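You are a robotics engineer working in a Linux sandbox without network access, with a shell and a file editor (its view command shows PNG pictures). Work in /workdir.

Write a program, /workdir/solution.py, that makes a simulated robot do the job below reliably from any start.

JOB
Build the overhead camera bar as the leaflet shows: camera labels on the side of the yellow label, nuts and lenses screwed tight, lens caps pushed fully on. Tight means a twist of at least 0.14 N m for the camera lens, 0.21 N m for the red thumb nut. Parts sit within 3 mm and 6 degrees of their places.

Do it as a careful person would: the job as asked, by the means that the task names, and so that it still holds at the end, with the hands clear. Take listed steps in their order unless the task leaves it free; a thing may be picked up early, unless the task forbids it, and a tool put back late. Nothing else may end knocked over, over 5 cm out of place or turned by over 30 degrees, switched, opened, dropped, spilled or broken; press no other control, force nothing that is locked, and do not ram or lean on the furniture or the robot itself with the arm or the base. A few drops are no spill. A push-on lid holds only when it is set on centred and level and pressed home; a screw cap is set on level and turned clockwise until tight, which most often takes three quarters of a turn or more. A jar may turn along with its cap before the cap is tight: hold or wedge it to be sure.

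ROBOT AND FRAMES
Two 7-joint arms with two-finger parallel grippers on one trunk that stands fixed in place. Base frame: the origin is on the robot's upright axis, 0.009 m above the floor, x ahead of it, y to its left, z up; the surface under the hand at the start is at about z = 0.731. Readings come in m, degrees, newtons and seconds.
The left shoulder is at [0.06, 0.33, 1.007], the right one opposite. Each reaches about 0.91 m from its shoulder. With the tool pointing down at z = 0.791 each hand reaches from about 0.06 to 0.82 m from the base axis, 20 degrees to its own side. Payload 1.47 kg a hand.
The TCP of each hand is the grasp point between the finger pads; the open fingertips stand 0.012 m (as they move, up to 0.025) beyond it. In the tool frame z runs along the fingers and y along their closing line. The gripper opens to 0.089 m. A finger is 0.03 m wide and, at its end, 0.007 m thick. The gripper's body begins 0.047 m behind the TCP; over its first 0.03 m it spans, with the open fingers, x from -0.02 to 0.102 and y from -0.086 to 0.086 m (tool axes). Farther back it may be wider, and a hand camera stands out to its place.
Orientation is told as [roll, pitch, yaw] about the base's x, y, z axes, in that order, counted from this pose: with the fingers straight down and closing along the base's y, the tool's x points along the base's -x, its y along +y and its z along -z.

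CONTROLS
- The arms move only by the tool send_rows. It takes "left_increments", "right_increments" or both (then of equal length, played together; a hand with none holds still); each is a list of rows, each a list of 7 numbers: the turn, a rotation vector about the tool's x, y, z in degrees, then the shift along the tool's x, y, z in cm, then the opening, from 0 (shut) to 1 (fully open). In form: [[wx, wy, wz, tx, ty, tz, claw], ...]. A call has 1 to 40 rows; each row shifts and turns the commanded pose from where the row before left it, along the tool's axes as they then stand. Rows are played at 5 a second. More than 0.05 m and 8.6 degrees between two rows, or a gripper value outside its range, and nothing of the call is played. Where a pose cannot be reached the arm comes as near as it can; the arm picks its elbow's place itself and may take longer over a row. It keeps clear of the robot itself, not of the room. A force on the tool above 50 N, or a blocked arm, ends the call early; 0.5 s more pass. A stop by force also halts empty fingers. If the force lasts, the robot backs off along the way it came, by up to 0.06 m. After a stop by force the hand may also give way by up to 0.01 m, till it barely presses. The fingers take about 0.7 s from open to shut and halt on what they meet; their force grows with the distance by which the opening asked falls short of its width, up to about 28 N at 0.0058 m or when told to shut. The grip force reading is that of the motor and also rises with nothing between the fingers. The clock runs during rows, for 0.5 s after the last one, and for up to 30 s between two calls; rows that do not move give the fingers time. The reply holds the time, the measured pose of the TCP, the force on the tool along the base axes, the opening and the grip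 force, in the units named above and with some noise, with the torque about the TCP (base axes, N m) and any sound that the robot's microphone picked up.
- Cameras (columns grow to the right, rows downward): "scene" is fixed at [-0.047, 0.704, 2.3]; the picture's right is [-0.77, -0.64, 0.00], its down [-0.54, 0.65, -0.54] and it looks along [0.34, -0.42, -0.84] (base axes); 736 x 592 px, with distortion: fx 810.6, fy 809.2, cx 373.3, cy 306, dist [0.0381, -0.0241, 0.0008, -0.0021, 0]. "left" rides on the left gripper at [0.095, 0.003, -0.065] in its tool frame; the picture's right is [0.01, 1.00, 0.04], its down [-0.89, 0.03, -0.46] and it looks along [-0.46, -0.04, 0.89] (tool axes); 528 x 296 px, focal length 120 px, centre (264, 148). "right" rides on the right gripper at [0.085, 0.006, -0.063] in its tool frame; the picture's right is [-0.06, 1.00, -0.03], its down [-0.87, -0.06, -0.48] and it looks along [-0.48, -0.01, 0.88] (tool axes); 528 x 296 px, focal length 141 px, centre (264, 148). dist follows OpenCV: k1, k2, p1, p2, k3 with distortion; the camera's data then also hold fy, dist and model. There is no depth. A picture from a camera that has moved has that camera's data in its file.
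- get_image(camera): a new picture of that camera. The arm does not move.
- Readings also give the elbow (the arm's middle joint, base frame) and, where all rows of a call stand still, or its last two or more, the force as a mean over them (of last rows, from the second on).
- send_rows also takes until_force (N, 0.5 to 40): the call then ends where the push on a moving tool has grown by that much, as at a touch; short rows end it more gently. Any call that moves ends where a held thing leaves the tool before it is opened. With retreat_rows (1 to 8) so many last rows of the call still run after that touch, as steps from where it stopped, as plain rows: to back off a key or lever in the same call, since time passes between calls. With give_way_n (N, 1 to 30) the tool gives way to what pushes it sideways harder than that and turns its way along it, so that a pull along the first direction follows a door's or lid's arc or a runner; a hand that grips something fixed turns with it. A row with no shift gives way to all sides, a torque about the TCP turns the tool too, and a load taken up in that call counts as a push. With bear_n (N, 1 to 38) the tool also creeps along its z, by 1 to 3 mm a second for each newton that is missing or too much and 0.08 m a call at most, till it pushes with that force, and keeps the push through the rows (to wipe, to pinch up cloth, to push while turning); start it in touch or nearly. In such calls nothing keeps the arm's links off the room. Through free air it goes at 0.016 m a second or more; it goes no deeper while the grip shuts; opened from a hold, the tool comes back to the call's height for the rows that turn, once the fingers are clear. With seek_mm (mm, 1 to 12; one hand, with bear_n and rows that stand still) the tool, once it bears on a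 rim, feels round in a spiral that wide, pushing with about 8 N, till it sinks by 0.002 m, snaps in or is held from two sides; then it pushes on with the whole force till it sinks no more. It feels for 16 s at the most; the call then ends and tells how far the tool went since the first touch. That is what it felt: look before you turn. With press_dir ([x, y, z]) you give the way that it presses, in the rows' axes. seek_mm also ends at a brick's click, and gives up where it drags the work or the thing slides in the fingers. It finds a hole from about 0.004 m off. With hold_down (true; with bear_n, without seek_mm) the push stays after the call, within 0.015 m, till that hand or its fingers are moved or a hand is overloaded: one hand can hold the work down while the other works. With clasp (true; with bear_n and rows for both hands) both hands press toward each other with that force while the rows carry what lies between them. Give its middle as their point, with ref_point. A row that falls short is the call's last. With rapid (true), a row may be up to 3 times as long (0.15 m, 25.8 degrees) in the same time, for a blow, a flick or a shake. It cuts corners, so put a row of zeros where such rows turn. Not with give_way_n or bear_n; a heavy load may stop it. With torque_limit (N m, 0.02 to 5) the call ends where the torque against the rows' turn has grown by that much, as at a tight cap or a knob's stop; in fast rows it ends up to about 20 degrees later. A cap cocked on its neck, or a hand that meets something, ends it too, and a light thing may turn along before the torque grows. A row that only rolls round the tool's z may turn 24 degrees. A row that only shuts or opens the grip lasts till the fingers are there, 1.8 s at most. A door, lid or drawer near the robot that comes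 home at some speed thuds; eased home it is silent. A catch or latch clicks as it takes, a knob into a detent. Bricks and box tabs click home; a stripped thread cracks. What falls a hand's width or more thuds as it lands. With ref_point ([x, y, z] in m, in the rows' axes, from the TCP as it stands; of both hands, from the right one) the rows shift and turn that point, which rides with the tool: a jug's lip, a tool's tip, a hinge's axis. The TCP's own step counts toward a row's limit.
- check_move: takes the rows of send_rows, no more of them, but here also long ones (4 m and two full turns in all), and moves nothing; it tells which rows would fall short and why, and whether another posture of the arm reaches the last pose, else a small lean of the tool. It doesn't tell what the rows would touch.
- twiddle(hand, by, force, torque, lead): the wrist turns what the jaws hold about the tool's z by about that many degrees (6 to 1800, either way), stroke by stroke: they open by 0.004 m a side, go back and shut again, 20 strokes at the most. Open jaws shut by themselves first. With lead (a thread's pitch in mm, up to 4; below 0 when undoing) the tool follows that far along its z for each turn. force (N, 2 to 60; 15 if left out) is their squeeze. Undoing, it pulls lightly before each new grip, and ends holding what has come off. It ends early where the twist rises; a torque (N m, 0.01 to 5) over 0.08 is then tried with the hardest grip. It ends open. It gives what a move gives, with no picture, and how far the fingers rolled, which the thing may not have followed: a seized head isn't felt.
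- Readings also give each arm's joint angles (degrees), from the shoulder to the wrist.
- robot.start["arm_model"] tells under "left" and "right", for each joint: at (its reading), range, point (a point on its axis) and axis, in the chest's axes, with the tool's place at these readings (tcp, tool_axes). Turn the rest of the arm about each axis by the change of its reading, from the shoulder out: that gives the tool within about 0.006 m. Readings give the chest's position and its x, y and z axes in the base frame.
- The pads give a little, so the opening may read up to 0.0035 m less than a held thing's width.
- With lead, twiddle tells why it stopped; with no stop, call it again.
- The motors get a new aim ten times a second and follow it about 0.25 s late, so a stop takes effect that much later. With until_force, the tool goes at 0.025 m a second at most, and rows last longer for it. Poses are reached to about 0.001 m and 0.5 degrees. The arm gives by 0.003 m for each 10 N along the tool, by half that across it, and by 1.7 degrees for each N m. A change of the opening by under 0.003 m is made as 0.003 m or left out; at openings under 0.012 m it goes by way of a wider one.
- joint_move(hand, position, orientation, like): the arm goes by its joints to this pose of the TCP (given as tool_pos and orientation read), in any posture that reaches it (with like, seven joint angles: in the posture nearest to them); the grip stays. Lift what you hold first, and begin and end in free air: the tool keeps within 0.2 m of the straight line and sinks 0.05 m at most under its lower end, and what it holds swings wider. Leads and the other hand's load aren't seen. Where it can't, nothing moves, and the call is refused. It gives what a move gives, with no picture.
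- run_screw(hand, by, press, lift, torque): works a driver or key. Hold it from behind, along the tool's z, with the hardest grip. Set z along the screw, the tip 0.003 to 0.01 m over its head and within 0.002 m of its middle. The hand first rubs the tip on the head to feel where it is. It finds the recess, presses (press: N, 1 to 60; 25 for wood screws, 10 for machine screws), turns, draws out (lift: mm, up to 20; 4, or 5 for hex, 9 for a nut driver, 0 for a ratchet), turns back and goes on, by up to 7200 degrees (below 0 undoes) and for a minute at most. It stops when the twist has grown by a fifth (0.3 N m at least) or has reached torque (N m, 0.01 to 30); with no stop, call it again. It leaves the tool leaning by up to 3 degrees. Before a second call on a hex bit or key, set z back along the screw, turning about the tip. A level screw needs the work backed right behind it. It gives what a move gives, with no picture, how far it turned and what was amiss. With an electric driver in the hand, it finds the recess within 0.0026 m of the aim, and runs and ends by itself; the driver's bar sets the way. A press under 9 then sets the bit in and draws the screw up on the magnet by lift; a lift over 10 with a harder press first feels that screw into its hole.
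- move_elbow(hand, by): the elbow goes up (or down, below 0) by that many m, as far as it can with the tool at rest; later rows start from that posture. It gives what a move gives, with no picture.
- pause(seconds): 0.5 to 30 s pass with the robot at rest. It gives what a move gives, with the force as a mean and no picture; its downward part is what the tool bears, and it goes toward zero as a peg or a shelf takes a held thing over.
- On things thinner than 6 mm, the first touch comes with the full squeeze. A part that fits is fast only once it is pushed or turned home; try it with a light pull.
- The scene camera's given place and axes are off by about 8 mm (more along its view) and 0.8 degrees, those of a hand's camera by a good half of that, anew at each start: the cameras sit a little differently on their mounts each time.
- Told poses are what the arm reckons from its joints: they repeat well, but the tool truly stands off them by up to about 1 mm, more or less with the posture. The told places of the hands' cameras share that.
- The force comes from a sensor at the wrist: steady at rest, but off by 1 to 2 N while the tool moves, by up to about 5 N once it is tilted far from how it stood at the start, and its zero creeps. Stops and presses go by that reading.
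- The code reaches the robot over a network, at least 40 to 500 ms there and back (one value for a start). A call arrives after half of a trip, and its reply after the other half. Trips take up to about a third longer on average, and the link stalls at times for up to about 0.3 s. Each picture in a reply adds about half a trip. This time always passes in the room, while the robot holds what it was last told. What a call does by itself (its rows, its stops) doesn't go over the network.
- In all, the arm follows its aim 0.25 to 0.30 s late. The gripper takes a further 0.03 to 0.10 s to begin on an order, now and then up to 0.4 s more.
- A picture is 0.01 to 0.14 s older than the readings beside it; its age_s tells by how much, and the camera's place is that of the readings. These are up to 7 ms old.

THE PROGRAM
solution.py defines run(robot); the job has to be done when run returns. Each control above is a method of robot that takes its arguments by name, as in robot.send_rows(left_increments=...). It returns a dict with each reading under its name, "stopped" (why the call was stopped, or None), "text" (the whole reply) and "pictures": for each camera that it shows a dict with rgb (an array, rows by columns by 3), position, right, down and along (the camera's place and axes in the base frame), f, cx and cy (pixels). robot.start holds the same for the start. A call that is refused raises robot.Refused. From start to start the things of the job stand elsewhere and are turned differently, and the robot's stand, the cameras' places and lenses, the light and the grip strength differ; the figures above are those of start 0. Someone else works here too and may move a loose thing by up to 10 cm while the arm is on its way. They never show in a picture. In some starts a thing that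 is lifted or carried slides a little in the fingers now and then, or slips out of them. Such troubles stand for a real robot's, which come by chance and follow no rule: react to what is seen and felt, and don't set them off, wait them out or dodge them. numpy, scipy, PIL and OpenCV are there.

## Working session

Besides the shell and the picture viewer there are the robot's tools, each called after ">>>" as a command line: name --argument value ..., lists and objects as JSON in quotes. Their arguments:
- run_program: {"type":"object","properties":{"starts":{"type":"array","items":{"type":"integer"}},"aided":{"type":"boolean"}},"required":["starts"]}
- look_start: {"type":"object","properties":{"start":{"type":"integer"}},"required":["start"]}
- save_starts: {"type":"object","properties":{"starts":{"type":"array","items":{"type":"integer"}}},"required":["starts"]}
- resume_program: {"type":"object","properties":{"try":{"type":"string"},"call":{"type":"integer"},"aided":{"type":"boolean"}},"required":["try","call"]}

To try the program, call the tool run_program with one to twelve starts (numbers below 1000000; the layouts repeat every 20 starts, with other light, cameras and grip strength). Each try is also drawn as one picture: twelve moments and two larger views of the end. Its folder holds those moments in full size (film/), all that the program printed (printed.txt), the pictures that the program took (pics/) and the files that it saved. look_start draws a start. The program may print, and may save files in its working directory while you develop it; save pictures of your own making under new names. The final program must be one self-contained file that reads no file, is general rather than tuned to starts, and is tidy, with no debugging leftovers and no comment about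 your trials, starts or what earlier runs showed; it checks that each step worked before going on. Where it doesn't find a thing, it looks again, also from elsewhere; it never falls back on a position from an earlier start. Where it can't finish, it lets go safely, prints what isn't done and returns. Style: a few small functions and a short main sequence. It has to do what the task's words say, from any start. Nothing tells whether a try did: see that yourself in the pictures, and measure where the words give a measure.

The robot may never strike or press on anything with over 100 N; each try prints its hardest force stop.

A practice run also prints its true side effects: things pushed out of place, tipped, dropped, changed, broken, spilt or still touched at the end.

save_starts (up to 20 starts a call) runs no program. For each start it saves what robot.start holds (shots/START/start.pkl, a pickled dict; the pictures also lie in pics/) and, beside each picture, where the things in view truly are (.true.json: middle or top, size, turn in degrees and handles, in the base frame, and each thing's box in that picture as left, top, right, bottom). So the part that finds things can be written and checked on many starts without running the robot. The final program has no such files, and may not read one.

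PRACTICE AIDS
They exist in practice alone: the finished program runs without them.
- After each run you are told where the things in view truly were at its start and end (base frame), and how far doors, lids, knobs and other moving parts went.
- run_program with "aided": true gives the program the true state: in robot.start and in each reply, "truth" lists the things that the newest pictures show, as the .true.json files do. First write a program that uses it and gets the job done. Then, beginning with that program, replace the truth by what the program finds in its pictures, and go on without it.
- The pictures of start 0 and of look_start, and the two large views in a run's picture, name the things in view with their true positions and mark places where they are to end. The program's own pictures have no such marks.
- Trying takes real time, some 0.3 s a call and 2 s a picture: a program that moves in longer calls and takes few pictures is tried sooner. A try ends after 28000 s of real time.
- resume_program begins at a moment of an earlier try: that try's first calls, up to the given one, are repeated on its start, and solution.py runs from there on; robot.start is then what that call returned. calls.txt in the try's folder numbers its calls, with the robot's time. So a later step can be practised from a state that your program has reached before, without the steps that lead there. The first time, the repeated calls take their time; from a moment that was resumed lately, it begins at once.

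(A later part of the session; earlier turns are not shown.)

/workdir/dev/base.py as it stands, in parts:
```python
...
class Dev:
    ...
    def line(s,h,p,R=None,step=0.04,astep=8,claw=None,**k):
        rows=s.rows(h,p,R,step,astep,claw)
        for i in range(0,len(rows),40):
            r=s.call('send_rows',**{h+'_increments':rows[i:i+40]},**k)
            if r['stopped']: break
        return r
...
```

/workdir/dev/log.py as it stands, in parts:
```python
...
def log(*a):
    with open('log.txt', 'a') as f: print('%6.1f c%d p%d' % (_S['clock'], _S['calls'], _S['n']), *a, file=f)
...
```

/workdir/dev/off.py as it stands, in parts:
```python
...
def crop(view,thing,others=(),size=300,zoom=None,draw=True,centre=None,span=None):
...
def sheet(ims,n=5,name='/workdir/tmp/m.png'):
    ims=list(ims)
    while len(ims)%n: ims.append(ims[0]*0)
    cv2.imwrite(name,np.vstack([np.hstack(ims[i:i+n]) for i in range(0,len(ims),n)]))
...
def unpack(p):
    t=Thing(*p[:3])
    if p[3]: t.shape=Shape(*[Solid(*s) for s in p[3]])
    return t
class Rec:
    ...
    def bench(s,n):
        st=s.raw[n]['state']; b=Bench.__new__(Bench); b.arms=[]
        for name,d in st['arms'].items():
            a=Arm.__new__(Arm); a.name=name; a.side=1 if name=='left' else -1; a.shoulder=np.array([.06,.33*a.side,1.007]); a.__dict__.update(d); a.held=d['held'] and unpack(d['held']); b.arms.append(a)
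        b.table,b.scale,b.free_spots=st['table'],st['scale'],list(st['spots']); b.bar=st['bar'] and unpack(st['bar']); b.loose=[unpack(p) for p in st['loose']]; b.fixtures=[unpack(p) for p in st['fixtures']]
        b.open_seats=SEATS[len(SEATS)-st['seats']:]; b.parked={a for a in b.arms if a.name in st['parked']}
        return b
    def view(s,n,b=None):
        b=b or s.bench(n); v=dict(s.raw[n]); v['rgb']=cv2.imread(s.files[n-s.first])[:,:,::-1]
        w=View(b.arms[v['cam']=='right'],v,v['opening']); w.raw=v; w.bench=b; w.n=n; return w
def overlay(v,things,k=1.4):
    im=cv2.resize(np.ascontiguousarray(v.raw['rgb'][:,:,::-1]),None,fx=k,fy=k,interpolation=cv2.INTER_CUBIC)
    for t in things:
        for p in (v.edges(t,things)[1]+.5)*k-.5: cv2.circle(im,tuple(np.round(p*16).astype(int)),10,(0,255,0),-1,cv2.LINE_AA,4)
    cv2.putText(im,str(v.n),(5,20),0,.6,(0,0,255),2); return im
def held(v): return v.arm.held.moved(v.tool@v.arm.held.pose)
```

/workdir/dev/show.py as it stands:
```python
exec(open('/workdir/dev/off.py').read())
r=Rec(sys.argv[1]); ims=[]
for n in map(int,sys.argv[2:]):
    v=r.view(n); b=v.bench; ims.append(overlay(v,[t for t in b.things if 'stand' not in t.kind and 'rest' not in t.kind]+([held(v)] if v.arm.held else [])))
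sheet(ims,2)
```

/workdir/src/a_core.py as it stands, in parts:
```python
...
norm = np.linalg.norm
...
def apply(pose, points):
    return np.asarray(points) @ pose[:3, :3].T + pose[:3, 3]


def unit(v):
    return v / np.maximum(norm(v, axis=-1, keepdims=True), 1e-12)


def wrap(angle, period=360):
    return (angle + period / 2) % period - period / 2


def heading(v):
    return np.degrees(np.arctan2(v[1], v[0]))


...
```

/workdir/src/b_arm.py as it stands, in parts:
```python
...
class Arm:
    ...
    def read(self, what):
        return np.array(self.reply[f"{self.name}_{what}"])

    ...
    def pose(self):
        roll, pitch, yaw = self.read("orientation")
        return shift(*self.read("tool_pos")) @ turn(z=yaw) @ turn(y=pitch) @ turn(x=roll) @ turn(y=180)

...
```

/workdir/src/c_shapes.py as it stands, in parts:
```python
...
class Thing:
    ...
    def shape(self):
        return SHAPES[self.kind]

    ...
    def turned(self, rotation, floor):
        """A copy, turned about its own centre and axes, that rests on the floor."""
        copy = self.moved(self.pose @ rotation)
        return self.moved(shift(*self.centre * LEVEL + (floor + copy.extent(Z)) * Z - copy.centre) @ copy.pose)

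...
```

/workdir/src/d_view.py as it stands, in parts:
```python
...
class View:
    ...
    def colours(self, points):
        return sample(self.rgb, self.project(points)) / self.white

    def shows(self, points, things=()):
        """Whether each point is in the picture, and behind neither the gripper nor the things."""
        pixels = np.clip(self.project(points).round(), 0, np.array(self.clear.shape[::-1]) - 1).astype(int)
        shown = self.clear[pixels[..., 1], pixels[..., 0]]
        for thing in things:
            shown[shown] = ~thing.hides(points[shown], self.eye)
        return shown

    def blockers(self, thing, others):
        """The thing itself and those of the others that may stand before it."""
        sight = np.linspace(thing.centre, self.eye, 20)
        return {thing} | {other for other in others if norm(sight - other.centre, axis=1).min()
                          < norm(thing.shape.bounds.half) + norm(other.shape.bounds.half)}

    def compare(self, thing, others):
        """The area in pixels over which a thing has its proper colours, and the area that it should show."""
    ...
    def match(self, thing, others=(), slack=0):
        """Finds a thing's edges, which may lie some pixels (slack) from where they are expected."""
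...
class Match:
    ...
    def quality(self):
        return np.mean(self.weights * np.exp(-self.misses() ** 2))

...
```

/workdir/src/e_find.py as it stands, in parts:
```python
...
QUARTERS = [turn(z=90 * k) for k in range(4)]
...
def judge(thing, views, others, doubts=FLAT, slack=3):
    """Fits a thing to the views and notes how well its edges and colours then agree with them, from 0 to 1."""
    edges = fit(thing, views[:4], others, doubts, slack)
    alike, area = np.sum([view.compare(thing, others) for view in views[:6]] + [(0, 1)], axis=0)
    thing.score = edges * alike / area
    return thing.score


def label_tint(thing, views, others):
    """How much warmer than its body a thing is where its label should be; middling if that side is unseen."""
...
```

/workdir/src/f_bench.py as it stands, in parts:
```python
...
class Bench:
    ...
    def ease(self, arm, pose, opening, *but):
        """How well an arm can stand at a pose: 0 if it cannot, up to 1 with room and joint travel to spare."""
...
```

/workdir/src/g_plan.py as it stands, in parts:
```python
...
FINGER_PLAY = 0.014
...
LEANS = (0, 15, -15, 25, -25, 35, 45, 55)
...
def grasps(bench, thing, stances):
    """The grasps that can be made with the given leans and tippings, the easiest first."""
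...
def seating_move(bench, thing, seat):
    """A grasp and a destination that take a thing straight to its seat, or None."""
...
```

View /workdir/tmp/m.png

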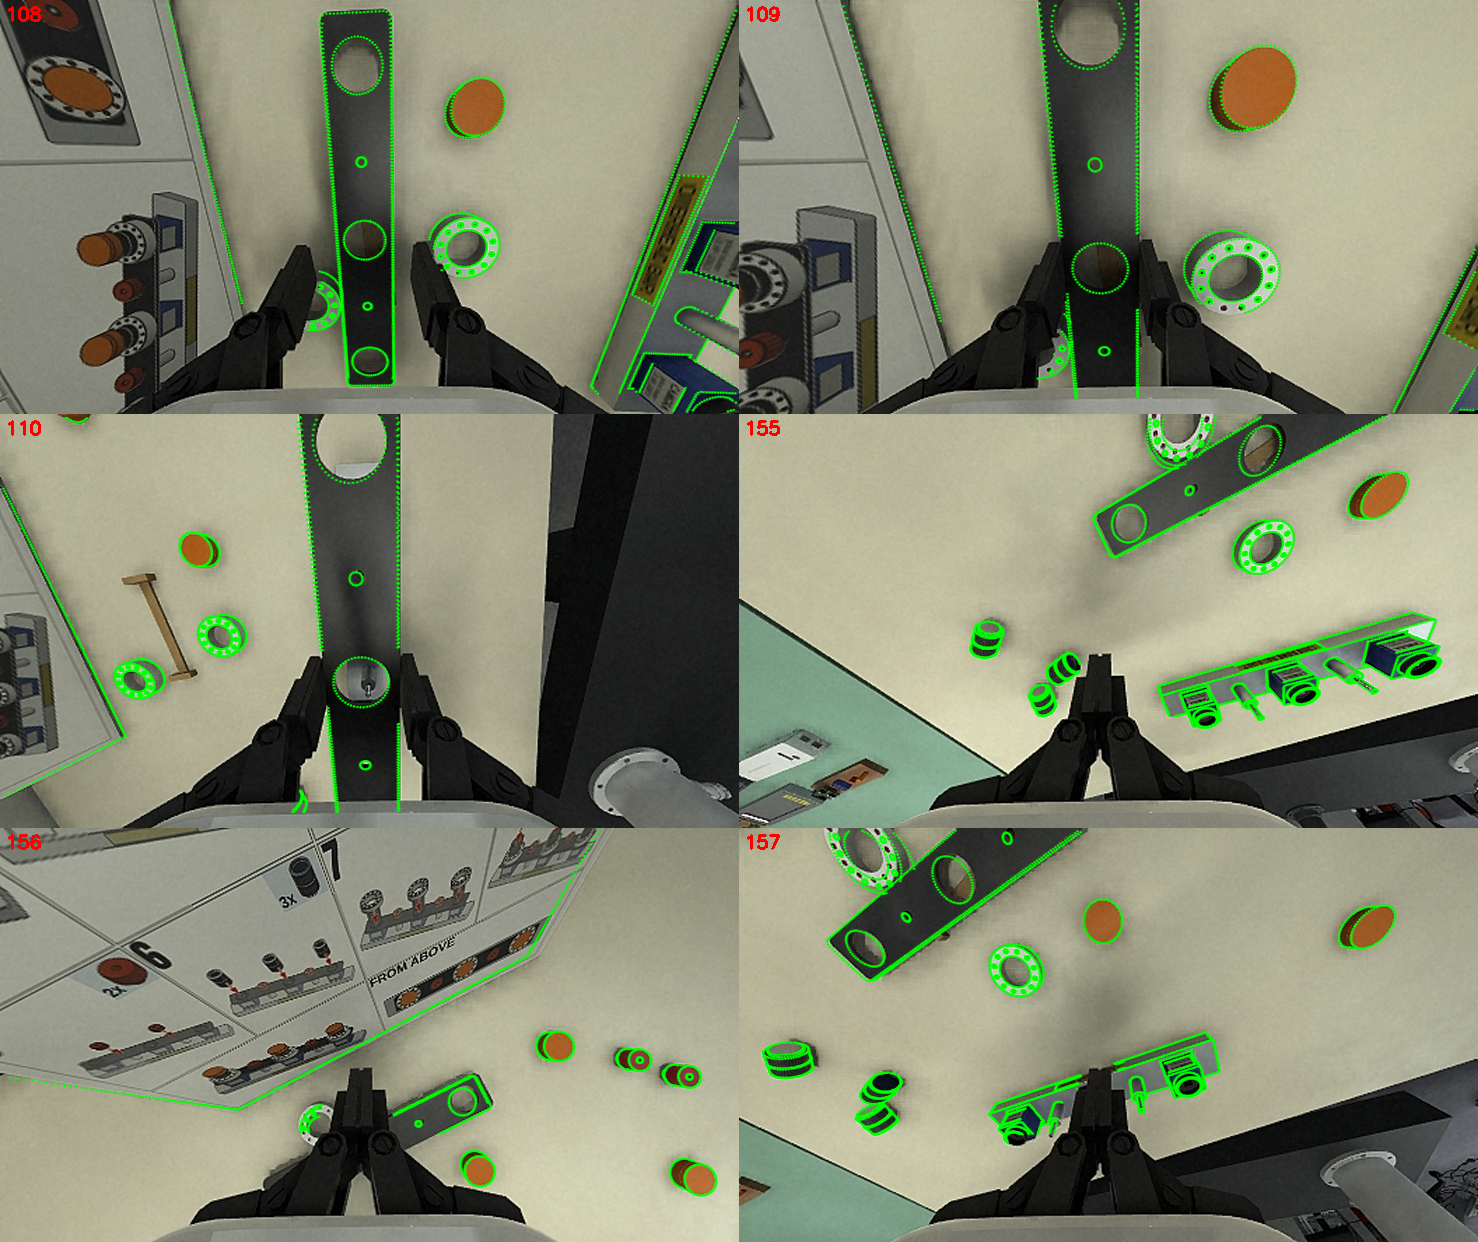

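```bash
cd /workdir && cat > dev/show2.py <<'E'
exec(open('/workdir/dev/off.py').read())
ims=[]; R={}
for a in sys.argv[1:]:
    if 'start' in a: r=Rec(a); continue
    v=r.view(int(a)); b=v.bench; ims.append(overlay(v,[t for t in b.things if 'stand' not in t.kind and 'rest' not in t.kind]+([held(v)] if v.arm.held else []),1.3))
sheet(ims,2)
E
mv dev/show2.py dev/show.py; python3 dev/show.py 023_start102 61 62 023_start103 86 87 023_start107 62 66; sed -n '/c146/,/c342/p' runs/023_start107/log.txt | cut -c1-170 | grep -v hold
```

```text
 283.9 c146 p59 inspect camera [ 649.2 -173.3  767.8] up1 h-101 sc0.43 err [ 1.2  0.7 -0.2] yaw 1 tilt 0
 283.9 c146 p59 DONE camera -125
 291.8 c150 p61 inspect camera [757.4  77.6 754.7] up1 h-100 sc0.44 err [ 0.4  0.6 -0.3] yaw 1 tilt 0
 307.3 c156 p62 TROUBLE in approach the camera has moved
 328.1 c166 p65 inspect bar [ 625.  -287.7  767.5] up1 h-102 sc0.49 err [ 1.   0.3 -0.4] yaw 0 tilt 0
 459.6 c255 p107 survey table 734.1 scale 0.9341 16 
      bar [ 625.1 -287.6  767.5] up1 h-102 sc0.45 
      plate [ 704.8 -270.9  747.5] up1 h78 sc0.56 
      camera [823.9  26.4 754.7] up1 h-98 sc0.41 
      camera [704.2 146.6 754.7] up1 h87 sc0.38 
      cap [ 750.4 -426.1  739.7] up1 h32 sc0.43 
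      cap [ 587.5 -732.1  739.7] up1 h43 sc0.37 
      cap [ 553.3 -482.   739.7] up1 h45 sc0.36 
      nut [ 511.9 -245.8  742.1] up1 h45 sc0.41 
      nut [ 413.3 -659.1  742.1] up1 h-29 sc0.41 
      lens [514.1 -78.  749.3] up0 h-23 sc0.52 
      lens [642.7  -7.7 749.3] up0 h-102 sc0.52 
      lens [513.3 117.5 749.3] up0 h3 sc0.48 
      ring light [ 786.5 -305.8  740.7] up1 h17 sc0.62 
      ring light [ 479.3 -694.7  740.7] up1 h16 sc0.32 
      ring light [ 447.4 -421.8  740.7] up1 h27 sc0.29 
      spacer [627.5 185.3 748.2] up1 h-3 sc0.43 
      spacer [ 822.3 -179.8  748.2] up1 h33 sc0.39 
      leaflet [ 931.8 -296.6  884.9] up0 h168 sc0.00
 459.6 c255 p107 TROUBLE in inspect the camera was not where it should be
 498.3 c264 p110 inspect bar [ 625.1 -287.7  767.5] up1 h-102 sc0.49 err [ 1.1  0.3 -0.4] yaw 0 tilt 0
 509.5 c268 p112 inspect camera [823.4  26.4 754.7] up1 h-97 sc0.38 err [ 0.4  0.4 -0.3] yaw 1 tilt 0
 525.9 c274 p113  approach [-0.5 -0.  -0.3] sc0.31
 530.8 c276 p113  picked left lean 35 0 w 37.5/37.4 [-1.1  0.2  0.2] J [ 24.   68.7  -2.7  56.2 -17.8  22.2  30.9]
 556.5 c287 p115 inspect camera [396.2   5.6 754.7] up1 h-147 sc0.34 err [ 0.2  0.6 -0.3] yaw -89 tilt 0
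 571.8 c293 p116  approach [-1.  -0.3 -0. ] sc0.48
 576.5 c295 p116  picked right lean 0 0 w 37.5/37.4 [-1.1  0.3  0.5] J [ 41.6  19.4   3.2 127.6  -1.8  32.8  12.7]
 591.6 c304 p119   bar bar [ 624.9 -287.4  767.5] up1 h-102 sc0.38 err [ 0.9  0.6 -0.4] yaw 0 tilt 0 lag [ 0.1 -0.6  0.2] [-1.   0.5 -0.1]
 599.1 c306 p119   wiggled at 3.0 [-1.   0.3 -0.1]
 602.3 c308 p119   in -0.0 [-1.1  0.5  1. ]
 614.4 c316 p122 inspect camera [ 625.3 -287.3  767.8] up1 h-12 sc0.43 err [ 1.3  0.7 -0.2] yaw 0 tilt 0
 619.7 c319 p123  approach [-0.9 -0.1 -0. ] sc0.40
 624.6 c321 p123  picked right lean 0 0 w 37.5/37.4 [-0.8  0.5  0.6] J [ 11.2  32.1  -7.6 104.3   5.8  44.2 -77.7]
 639.1 c330 p126   bar bar [ 625.3 -288.1  767.5] up1 h-102 sc0.45 err [ 1.3 -0.1 -0.4] yaw 0 tilt 0 lag [ 0.3  0.6 -0.5] [-0.8  0.6 -0.2]
 646.4 c332 p126   wiggled at 3.3 [-1.2  0.  -0.5]
 649.8 c334 p126   in -0.5 [-1.   0.5  0.5]
 661.5 c342 p129 inspect camera [ 625.7 -287.7  767.8] up1 h-102 sc0.41 err [ 0.7  0.3 -0.2] yaw 0 tilt 0
```

View /workdir/tmp/m.png

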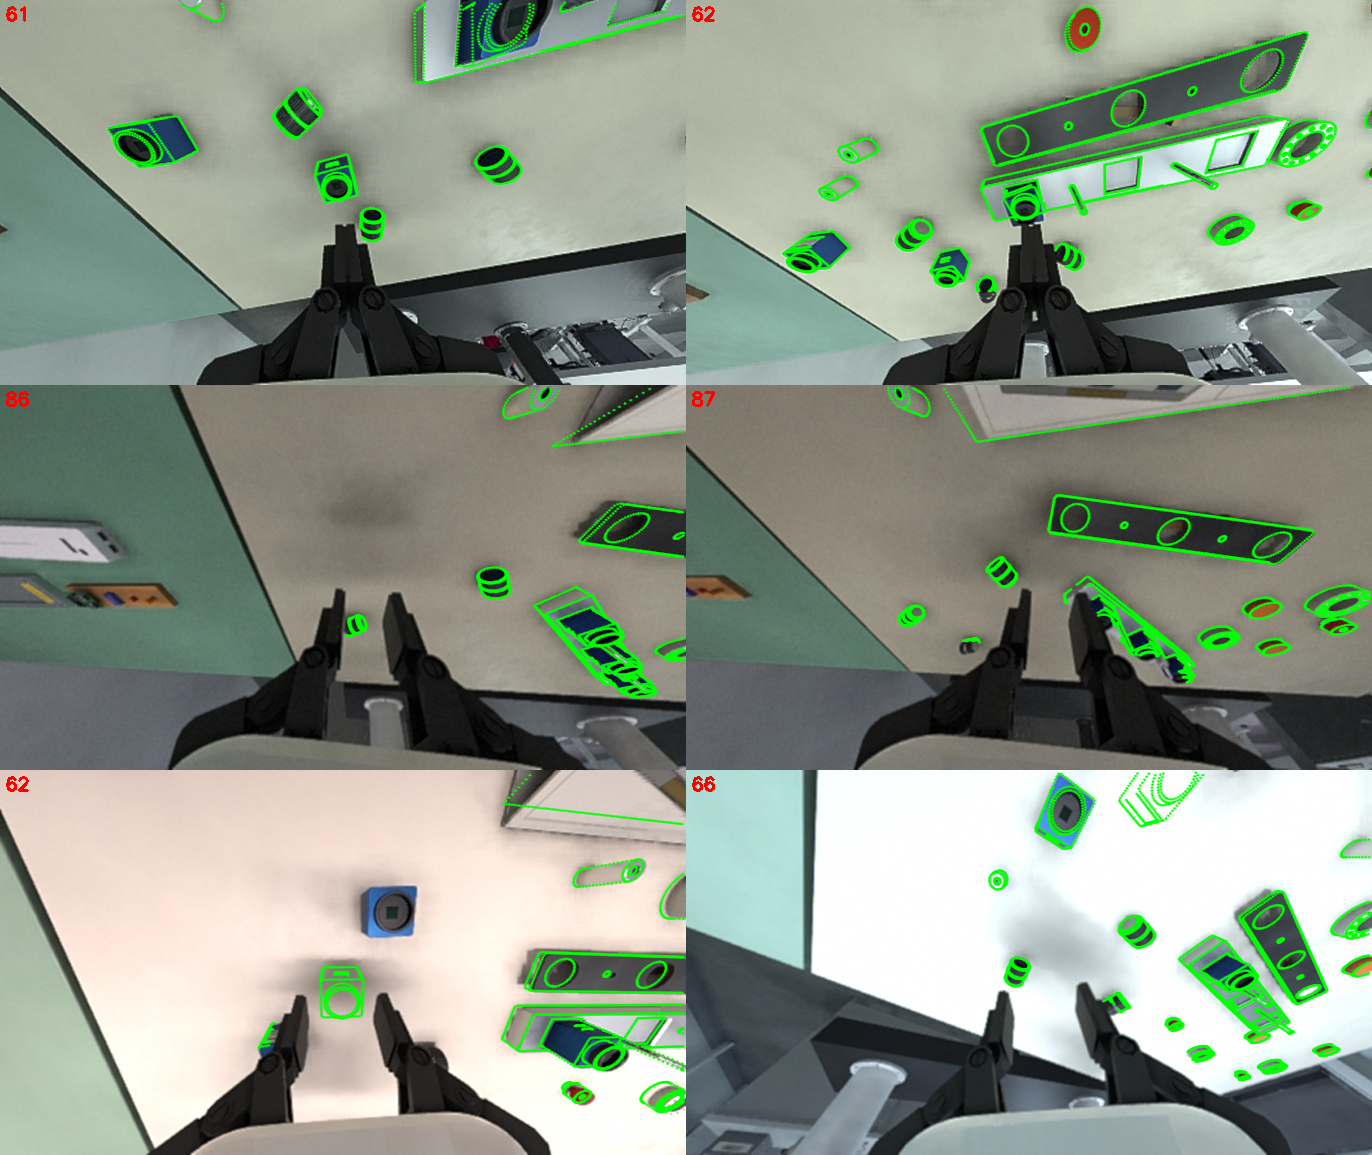

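```bash
cd /workdir && cat > tmp/a.py <<'E'
exec(open('/workdir/dev/off.py').read())
r=Rec('023_start107'); b=r.bench(115); vs=[r.view(n,b) for n in (114,115)]; t=b.loose[-1]; print(t.kind,t.centre,heading(t.pose[:,0]))
oth=[o for o in b.things if o is not t]
judge(t,vs,oth)
for q in QUARTERS:
    o=t.turned(q,t.foot); print(heading(o.pose[:,0]),label_tint(o,vs,oth),judge(o,vs,oth))
ims=[crop(v,t,draw=False) for v in vs]
r=Rec('023_start103'); b=r.bench(87); t=[t for t in b.loose if t.kind=='spacer'][0]; print(t.centre, b.fixtures[0].pose, b.fixtures[0].scale)
for u in r.raw[87]['truth']:
    if 'leaf' in u['name']: print(u)
for lean in LEANS:
    gs=grasps(b,t,[(lean,0)]); print(lean,[(g.arm.name,round(heading(g.pose[:,1])+90),round(b.ease(g.arm,g.pose,g.width+FINGER_PLAY,t),2)) for g in gs])
print(seating_move(b,t,b.open_seats[0]), len(b.free_spots))
for n in (86,87): ims.append(crop(r.view(n,b),t))
print(r.raw[93]['state']['loose'][-1])
sheet(ims,4)
E
python3 tmp/a.py; grep -A3 "c230" runs/023_start103/log.txt
```

```text
camera [0.3952 0.0061 0.7547] -57.42615553581206
-56.64874712458381 0.65 0.37473530067130584
33.351252875416186 0.5560153618536586 0.3011659741319448
123.35125287541621 0.5284641096993412 0.3475607096843146
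-146.64874712458382 0.8628508060234438 0.34159875503222215
[0.7705 0.2838 0.7491] [[ 0.4688 -0.0547 -0.8816  0.751 ]
 [ 0.0257  0.9985 -0.0483  0.0298]
 [ 0.8829  0.      0.4695  0.7348]
 [ 0.      0.      0.      1.    ]] 1
0 []
15 []
-15 [('left', 120, np.float64(0.32)), ('left', 105, np.float64(0.24)), ('left', 135, np.float64(0.17)), ('left', 150, np.float64(0.05))]
25 [('left', -75, np.float64(0.06))]
-25 [('left', 105, np.float64(0.53)), ('left', 120, np.float64(0.3)), ('left', 135, np.float64(0.14)), ('left', 150, np.float64(0.08))]
35 [('left', -75, np.float64(0.42)), ('left', -60, np.float64(0.1))]
45 [('left', -75, np.float64(0.35)), ('left', -60, np.float64(0.18)), ('left', -45, np.float64(0.08))]
55 [('left', -75, np.float64(0.31)), ('left', -60, np.float64(0.15))]
None 25
('spacer', array([[ 0.7343, -0.6788,  0.    ,  0.4828],
       [ 0.6788,  0.7343,  0.    ,  0.4151],
       [ 0.    ,  0.    ,  1.    ,  0.7348],
       [ 0.    ,  0.    ,  0.    ,  1.    ]]), np.float64(0.9484290445269781), None)
 464.9 c230 p85 inspect spacer [401.1 -62.2 768. ] up1 h-42 sc0.46 err [ 0.1 -0.2  0. ] yaw 0 tilt 0
 464.9 c230 p85 DONE spacer -62.5
 473.9 c234 p87 inspect spacer [482.8 415.1 749.1] up1 h43 sc0.50 err [-288.2  132.1    0.1] yaw 0 tilt 0
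 473.9 c234 p87 TROUBLE in place the spacer cannot be brought to its place
 483.5 c240 p90 inspect bar [440.6 -17.  768.7] up1 h49 sc0.36 err [ 0.6 -0.  -0.2] yaw -1 tilt 0
```

View /workdir/tmp/m.png

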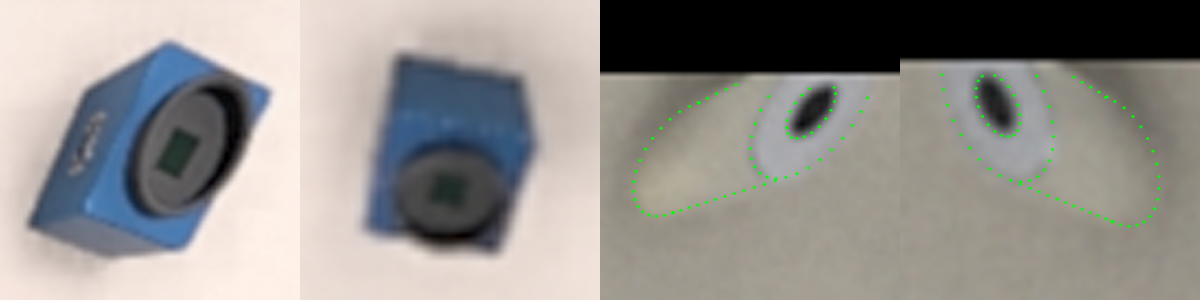

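```bash
cd /workdir && cat > tmp/a.py <<'E'
exec(open('/workdir/dev/off.py').read())
rows=[]
for k,run in enumerate(['022_start101','022_start103','023_start101','023_start102','023_start103','023_start107']):
    r=Rec(run); last=r.bench(max(r.raw)); b0=r.bench(45); print(run,[ (v['cam'],round(v['f'])) for v in (r.raw[5],r.raw[40])])
    T=[u for n in range(3,46) if n in r.raw for u in r.raw[n]['truth'] if u['name']=='blue camera']
    for n in sorted(r.raw):
        if n>46: break
        v=r.view(n,b0)
        for t in b0.loose:
            if t.kind!='camera' or norm(t.centre-v.eye)>.36: continue
            u=min(T,key=lambda u:norm(u['centre']-t.centre))
            for q in QUARTERS:
                o=t.turned(q,t.foot); d=round(wrap(heading(o.pose[:,0])-u['yaw'])/90)%4
                body,label=o.shape.solids[:2]
                spots=list(itertools.product((-0.8,-0.7,-0.6,0.6,0.7,0.8),[-1],(-0.5,0,0.5))); P=apply(o.frame,label.centre+label.half*spots)
                if not v.shows(P,v.blockers(o,[x for x in b0.things if x is not t])).all(): continue
                red,g,blue=np.log((v.colours(P)+.02)/body.colour).T
                rows.append((k,d,(unit(P-v.eye)@o.pose[:3,1]).mean(),(red-blue).mean(),red.mean()))
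R=np.array(rows); im=np.full((500,1400,3),255,np.uint8)
for k,d,f,t,br in R:
    c={0:(0,0,255),2:(0,160,0)}.get(int(d),(255,0,0))
    cv2.circle(im,(int(f*800),int(480-t*300)),2,c,-1); cv2.circle(im,(700+int(f*800),int(300-br*200)),2,c,-1)
for y in (0,.5,1): cv2.line(im,(0,int(480-y*300)),(680,int(480-y*300)),(200,200,200)); 
for x in np.arange(0,.81,.1): cv2.line(im,(int(x*800),0),(int(x*800),500),(220,220,220))
cv2.imwrite('tmp/m.png',im)
E
python3 tmp/a.py
```

```text
Traceback (most recent call last):
  File "/workdir/tmp/a.py", line 4, in <module>
    r=Rec(run); last=r.bench(max(r.raw)); b0=r.bench(45); print(run,[ (v['cam'],round(v['f'])) for v in (r.raw[5],r.raw[40])])
                                             ~~~~~~~^^^^
  File "<string>", line 83, in bench
KeyError: 45
```

View /workdir/tmp/m.png

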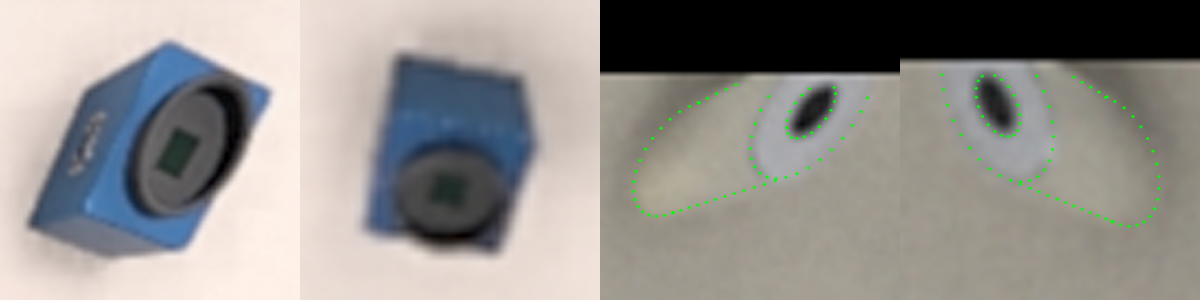

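```bash
cd /workdir && sed -i "s/'022_start101','022_start103',//" tmp/a.py && python3 tmp/a.py
```

```text
023_start101 [('left', 142), ('right', 143)]
023_start102 [('left', 135), ('right', 121)]
023_start103 [('left', 122), ('right', 119)]
023_start107 [('left', 122), ('right', 126)]
```

View /workdir/tmp/m.png

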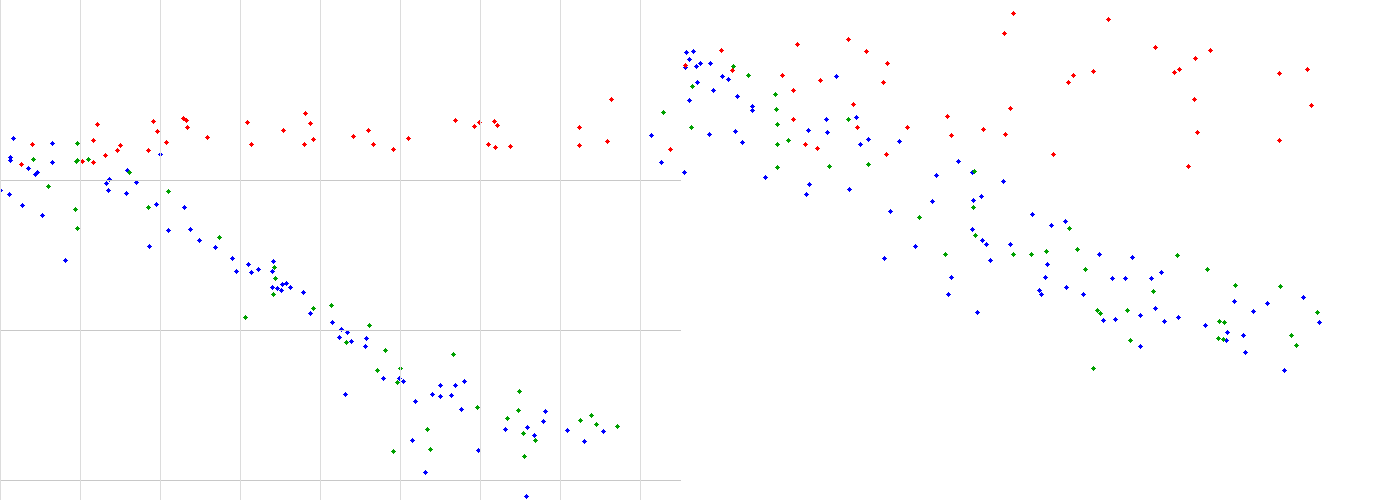

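```bash
cd /workdir && cat > tmp/a.py <<'E'
exec(open('/workdir/dev/off.py').read())
r=Rec('023_start103'); b=r.bench(87); vs=[r.view(n,b) for n in (86,87)]; t=[t for t in b.loose if t.kind=='spacer'][0]
f=unpack(r.raw[93]['state']['loose'][-1]); oth=[o for o in b.things if o is not t]; ims=[]
for x in (t,f):
    print(x.centre,judge(x,vs,oth),x.centre,[(m:=v.match(x,oth)) and (len(m.points),m.quality()) for v in vs],[v.compare(x,oth) for v in vs])
    ims+=[crop(v,x,oth,span=25) for v in vs]
for n in (91,92,93): ims.append(crop(r.view(n,b),f,oth,span=25))
print([t.centre for t in b.loose if t.kind=='lens'])
sheet(ims,4)
E
python3 tmp/a.py; grep "inspect spacer" runs/023_start103/log.txt
```

```text
[0.7705 0.2838 0.7491] 0.2670979409155704 [0.7709 0.2835 0.7491] [(69, np.float64(0.35911354848609434)), (62, np.float64(0.3309313483850401))] [(np.float64(71.98459649540115), np.float64(96.97240097496372)), (np.float64(76.36180797843362), np.float64(100.24799654335273))]
[0.4828 0.4151 0.7491] 0.5044451924388338 [0.4828 0.4153 0.7491] [(47, np.float64(0.48979227882899407)), (43, np.float64(0.7624161929748258))] [(np.float64(29.383750141603965), np.float64(35.257854117775125)), (np.float64(32.05722258083824), np.float64(39.43370749367057))]
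[array([0.3774, 0.3324, 0.7502]), array([0.5835, 0.2251, 0.7502]), array([0.4787, 0.4272, 0.7502])]
 410.9 c204 p79 inspect spacer [581.8 180.6 749.1] up1 h-56 sc0.37 err [-0.2  0.6  0.1] yaw 0 tilt 0
 464.9 c230 p85 inspect spacer [401.1 -62.2 768. ] up1 h-42 sc0.46 err [ 0.1 -0.2  0. ] yaw 0 tilt 0
 473.9 c234 p87 inspect spacer [482.8 415.1 749.1] up1 h43 sc0.50 err [-288.2  132.1    0.1] yaw 0 tilt 0
 498.8 c246 p93 inspect spacer [481.7 413.  749.1] up1 h44 sc0.22 err [ 80.7 475.  -18.9] yaw 0 tilt 0
 525.8 c259 p99 inspect spacer [478.7 416.2 749.1] up1 h39 sc0.19 err [ 77.7 478.2 -18.9] yaw 0 tilt 0
 554.9 c273 p105 inspect spacer [476.7 419.  749.1] up1 h38 sc0.21 err [ 75.7 481.  -18.9] yaw 0 tilt 0
 583.7 c287 p111 inspect spacer [477.1 418.7 749.1] up1 h38 sc0.19 err [ 76.1 480.7 -18.9] yaw 0 tilt 0
 612.8 c301 p117 inspect spacer [476.9 418.8 749.1] up1 h37 sc0.20 err [ 75.9 480.8 -18.9] yaw 0 tilt 0
 641.7 c315 p123 inspect spacer [476.5 419.4 749.1] up1 h35 sc0.20 err [ 75.5 481.4 -18.9] yaw 0 tilt 0
 670.8 c329 p129 inspect spacer [476.9 418.7 749.1] up1 h34 sc0.20 err [ 75.9 480.7 -18.9] yaw 0 tilt 0
```

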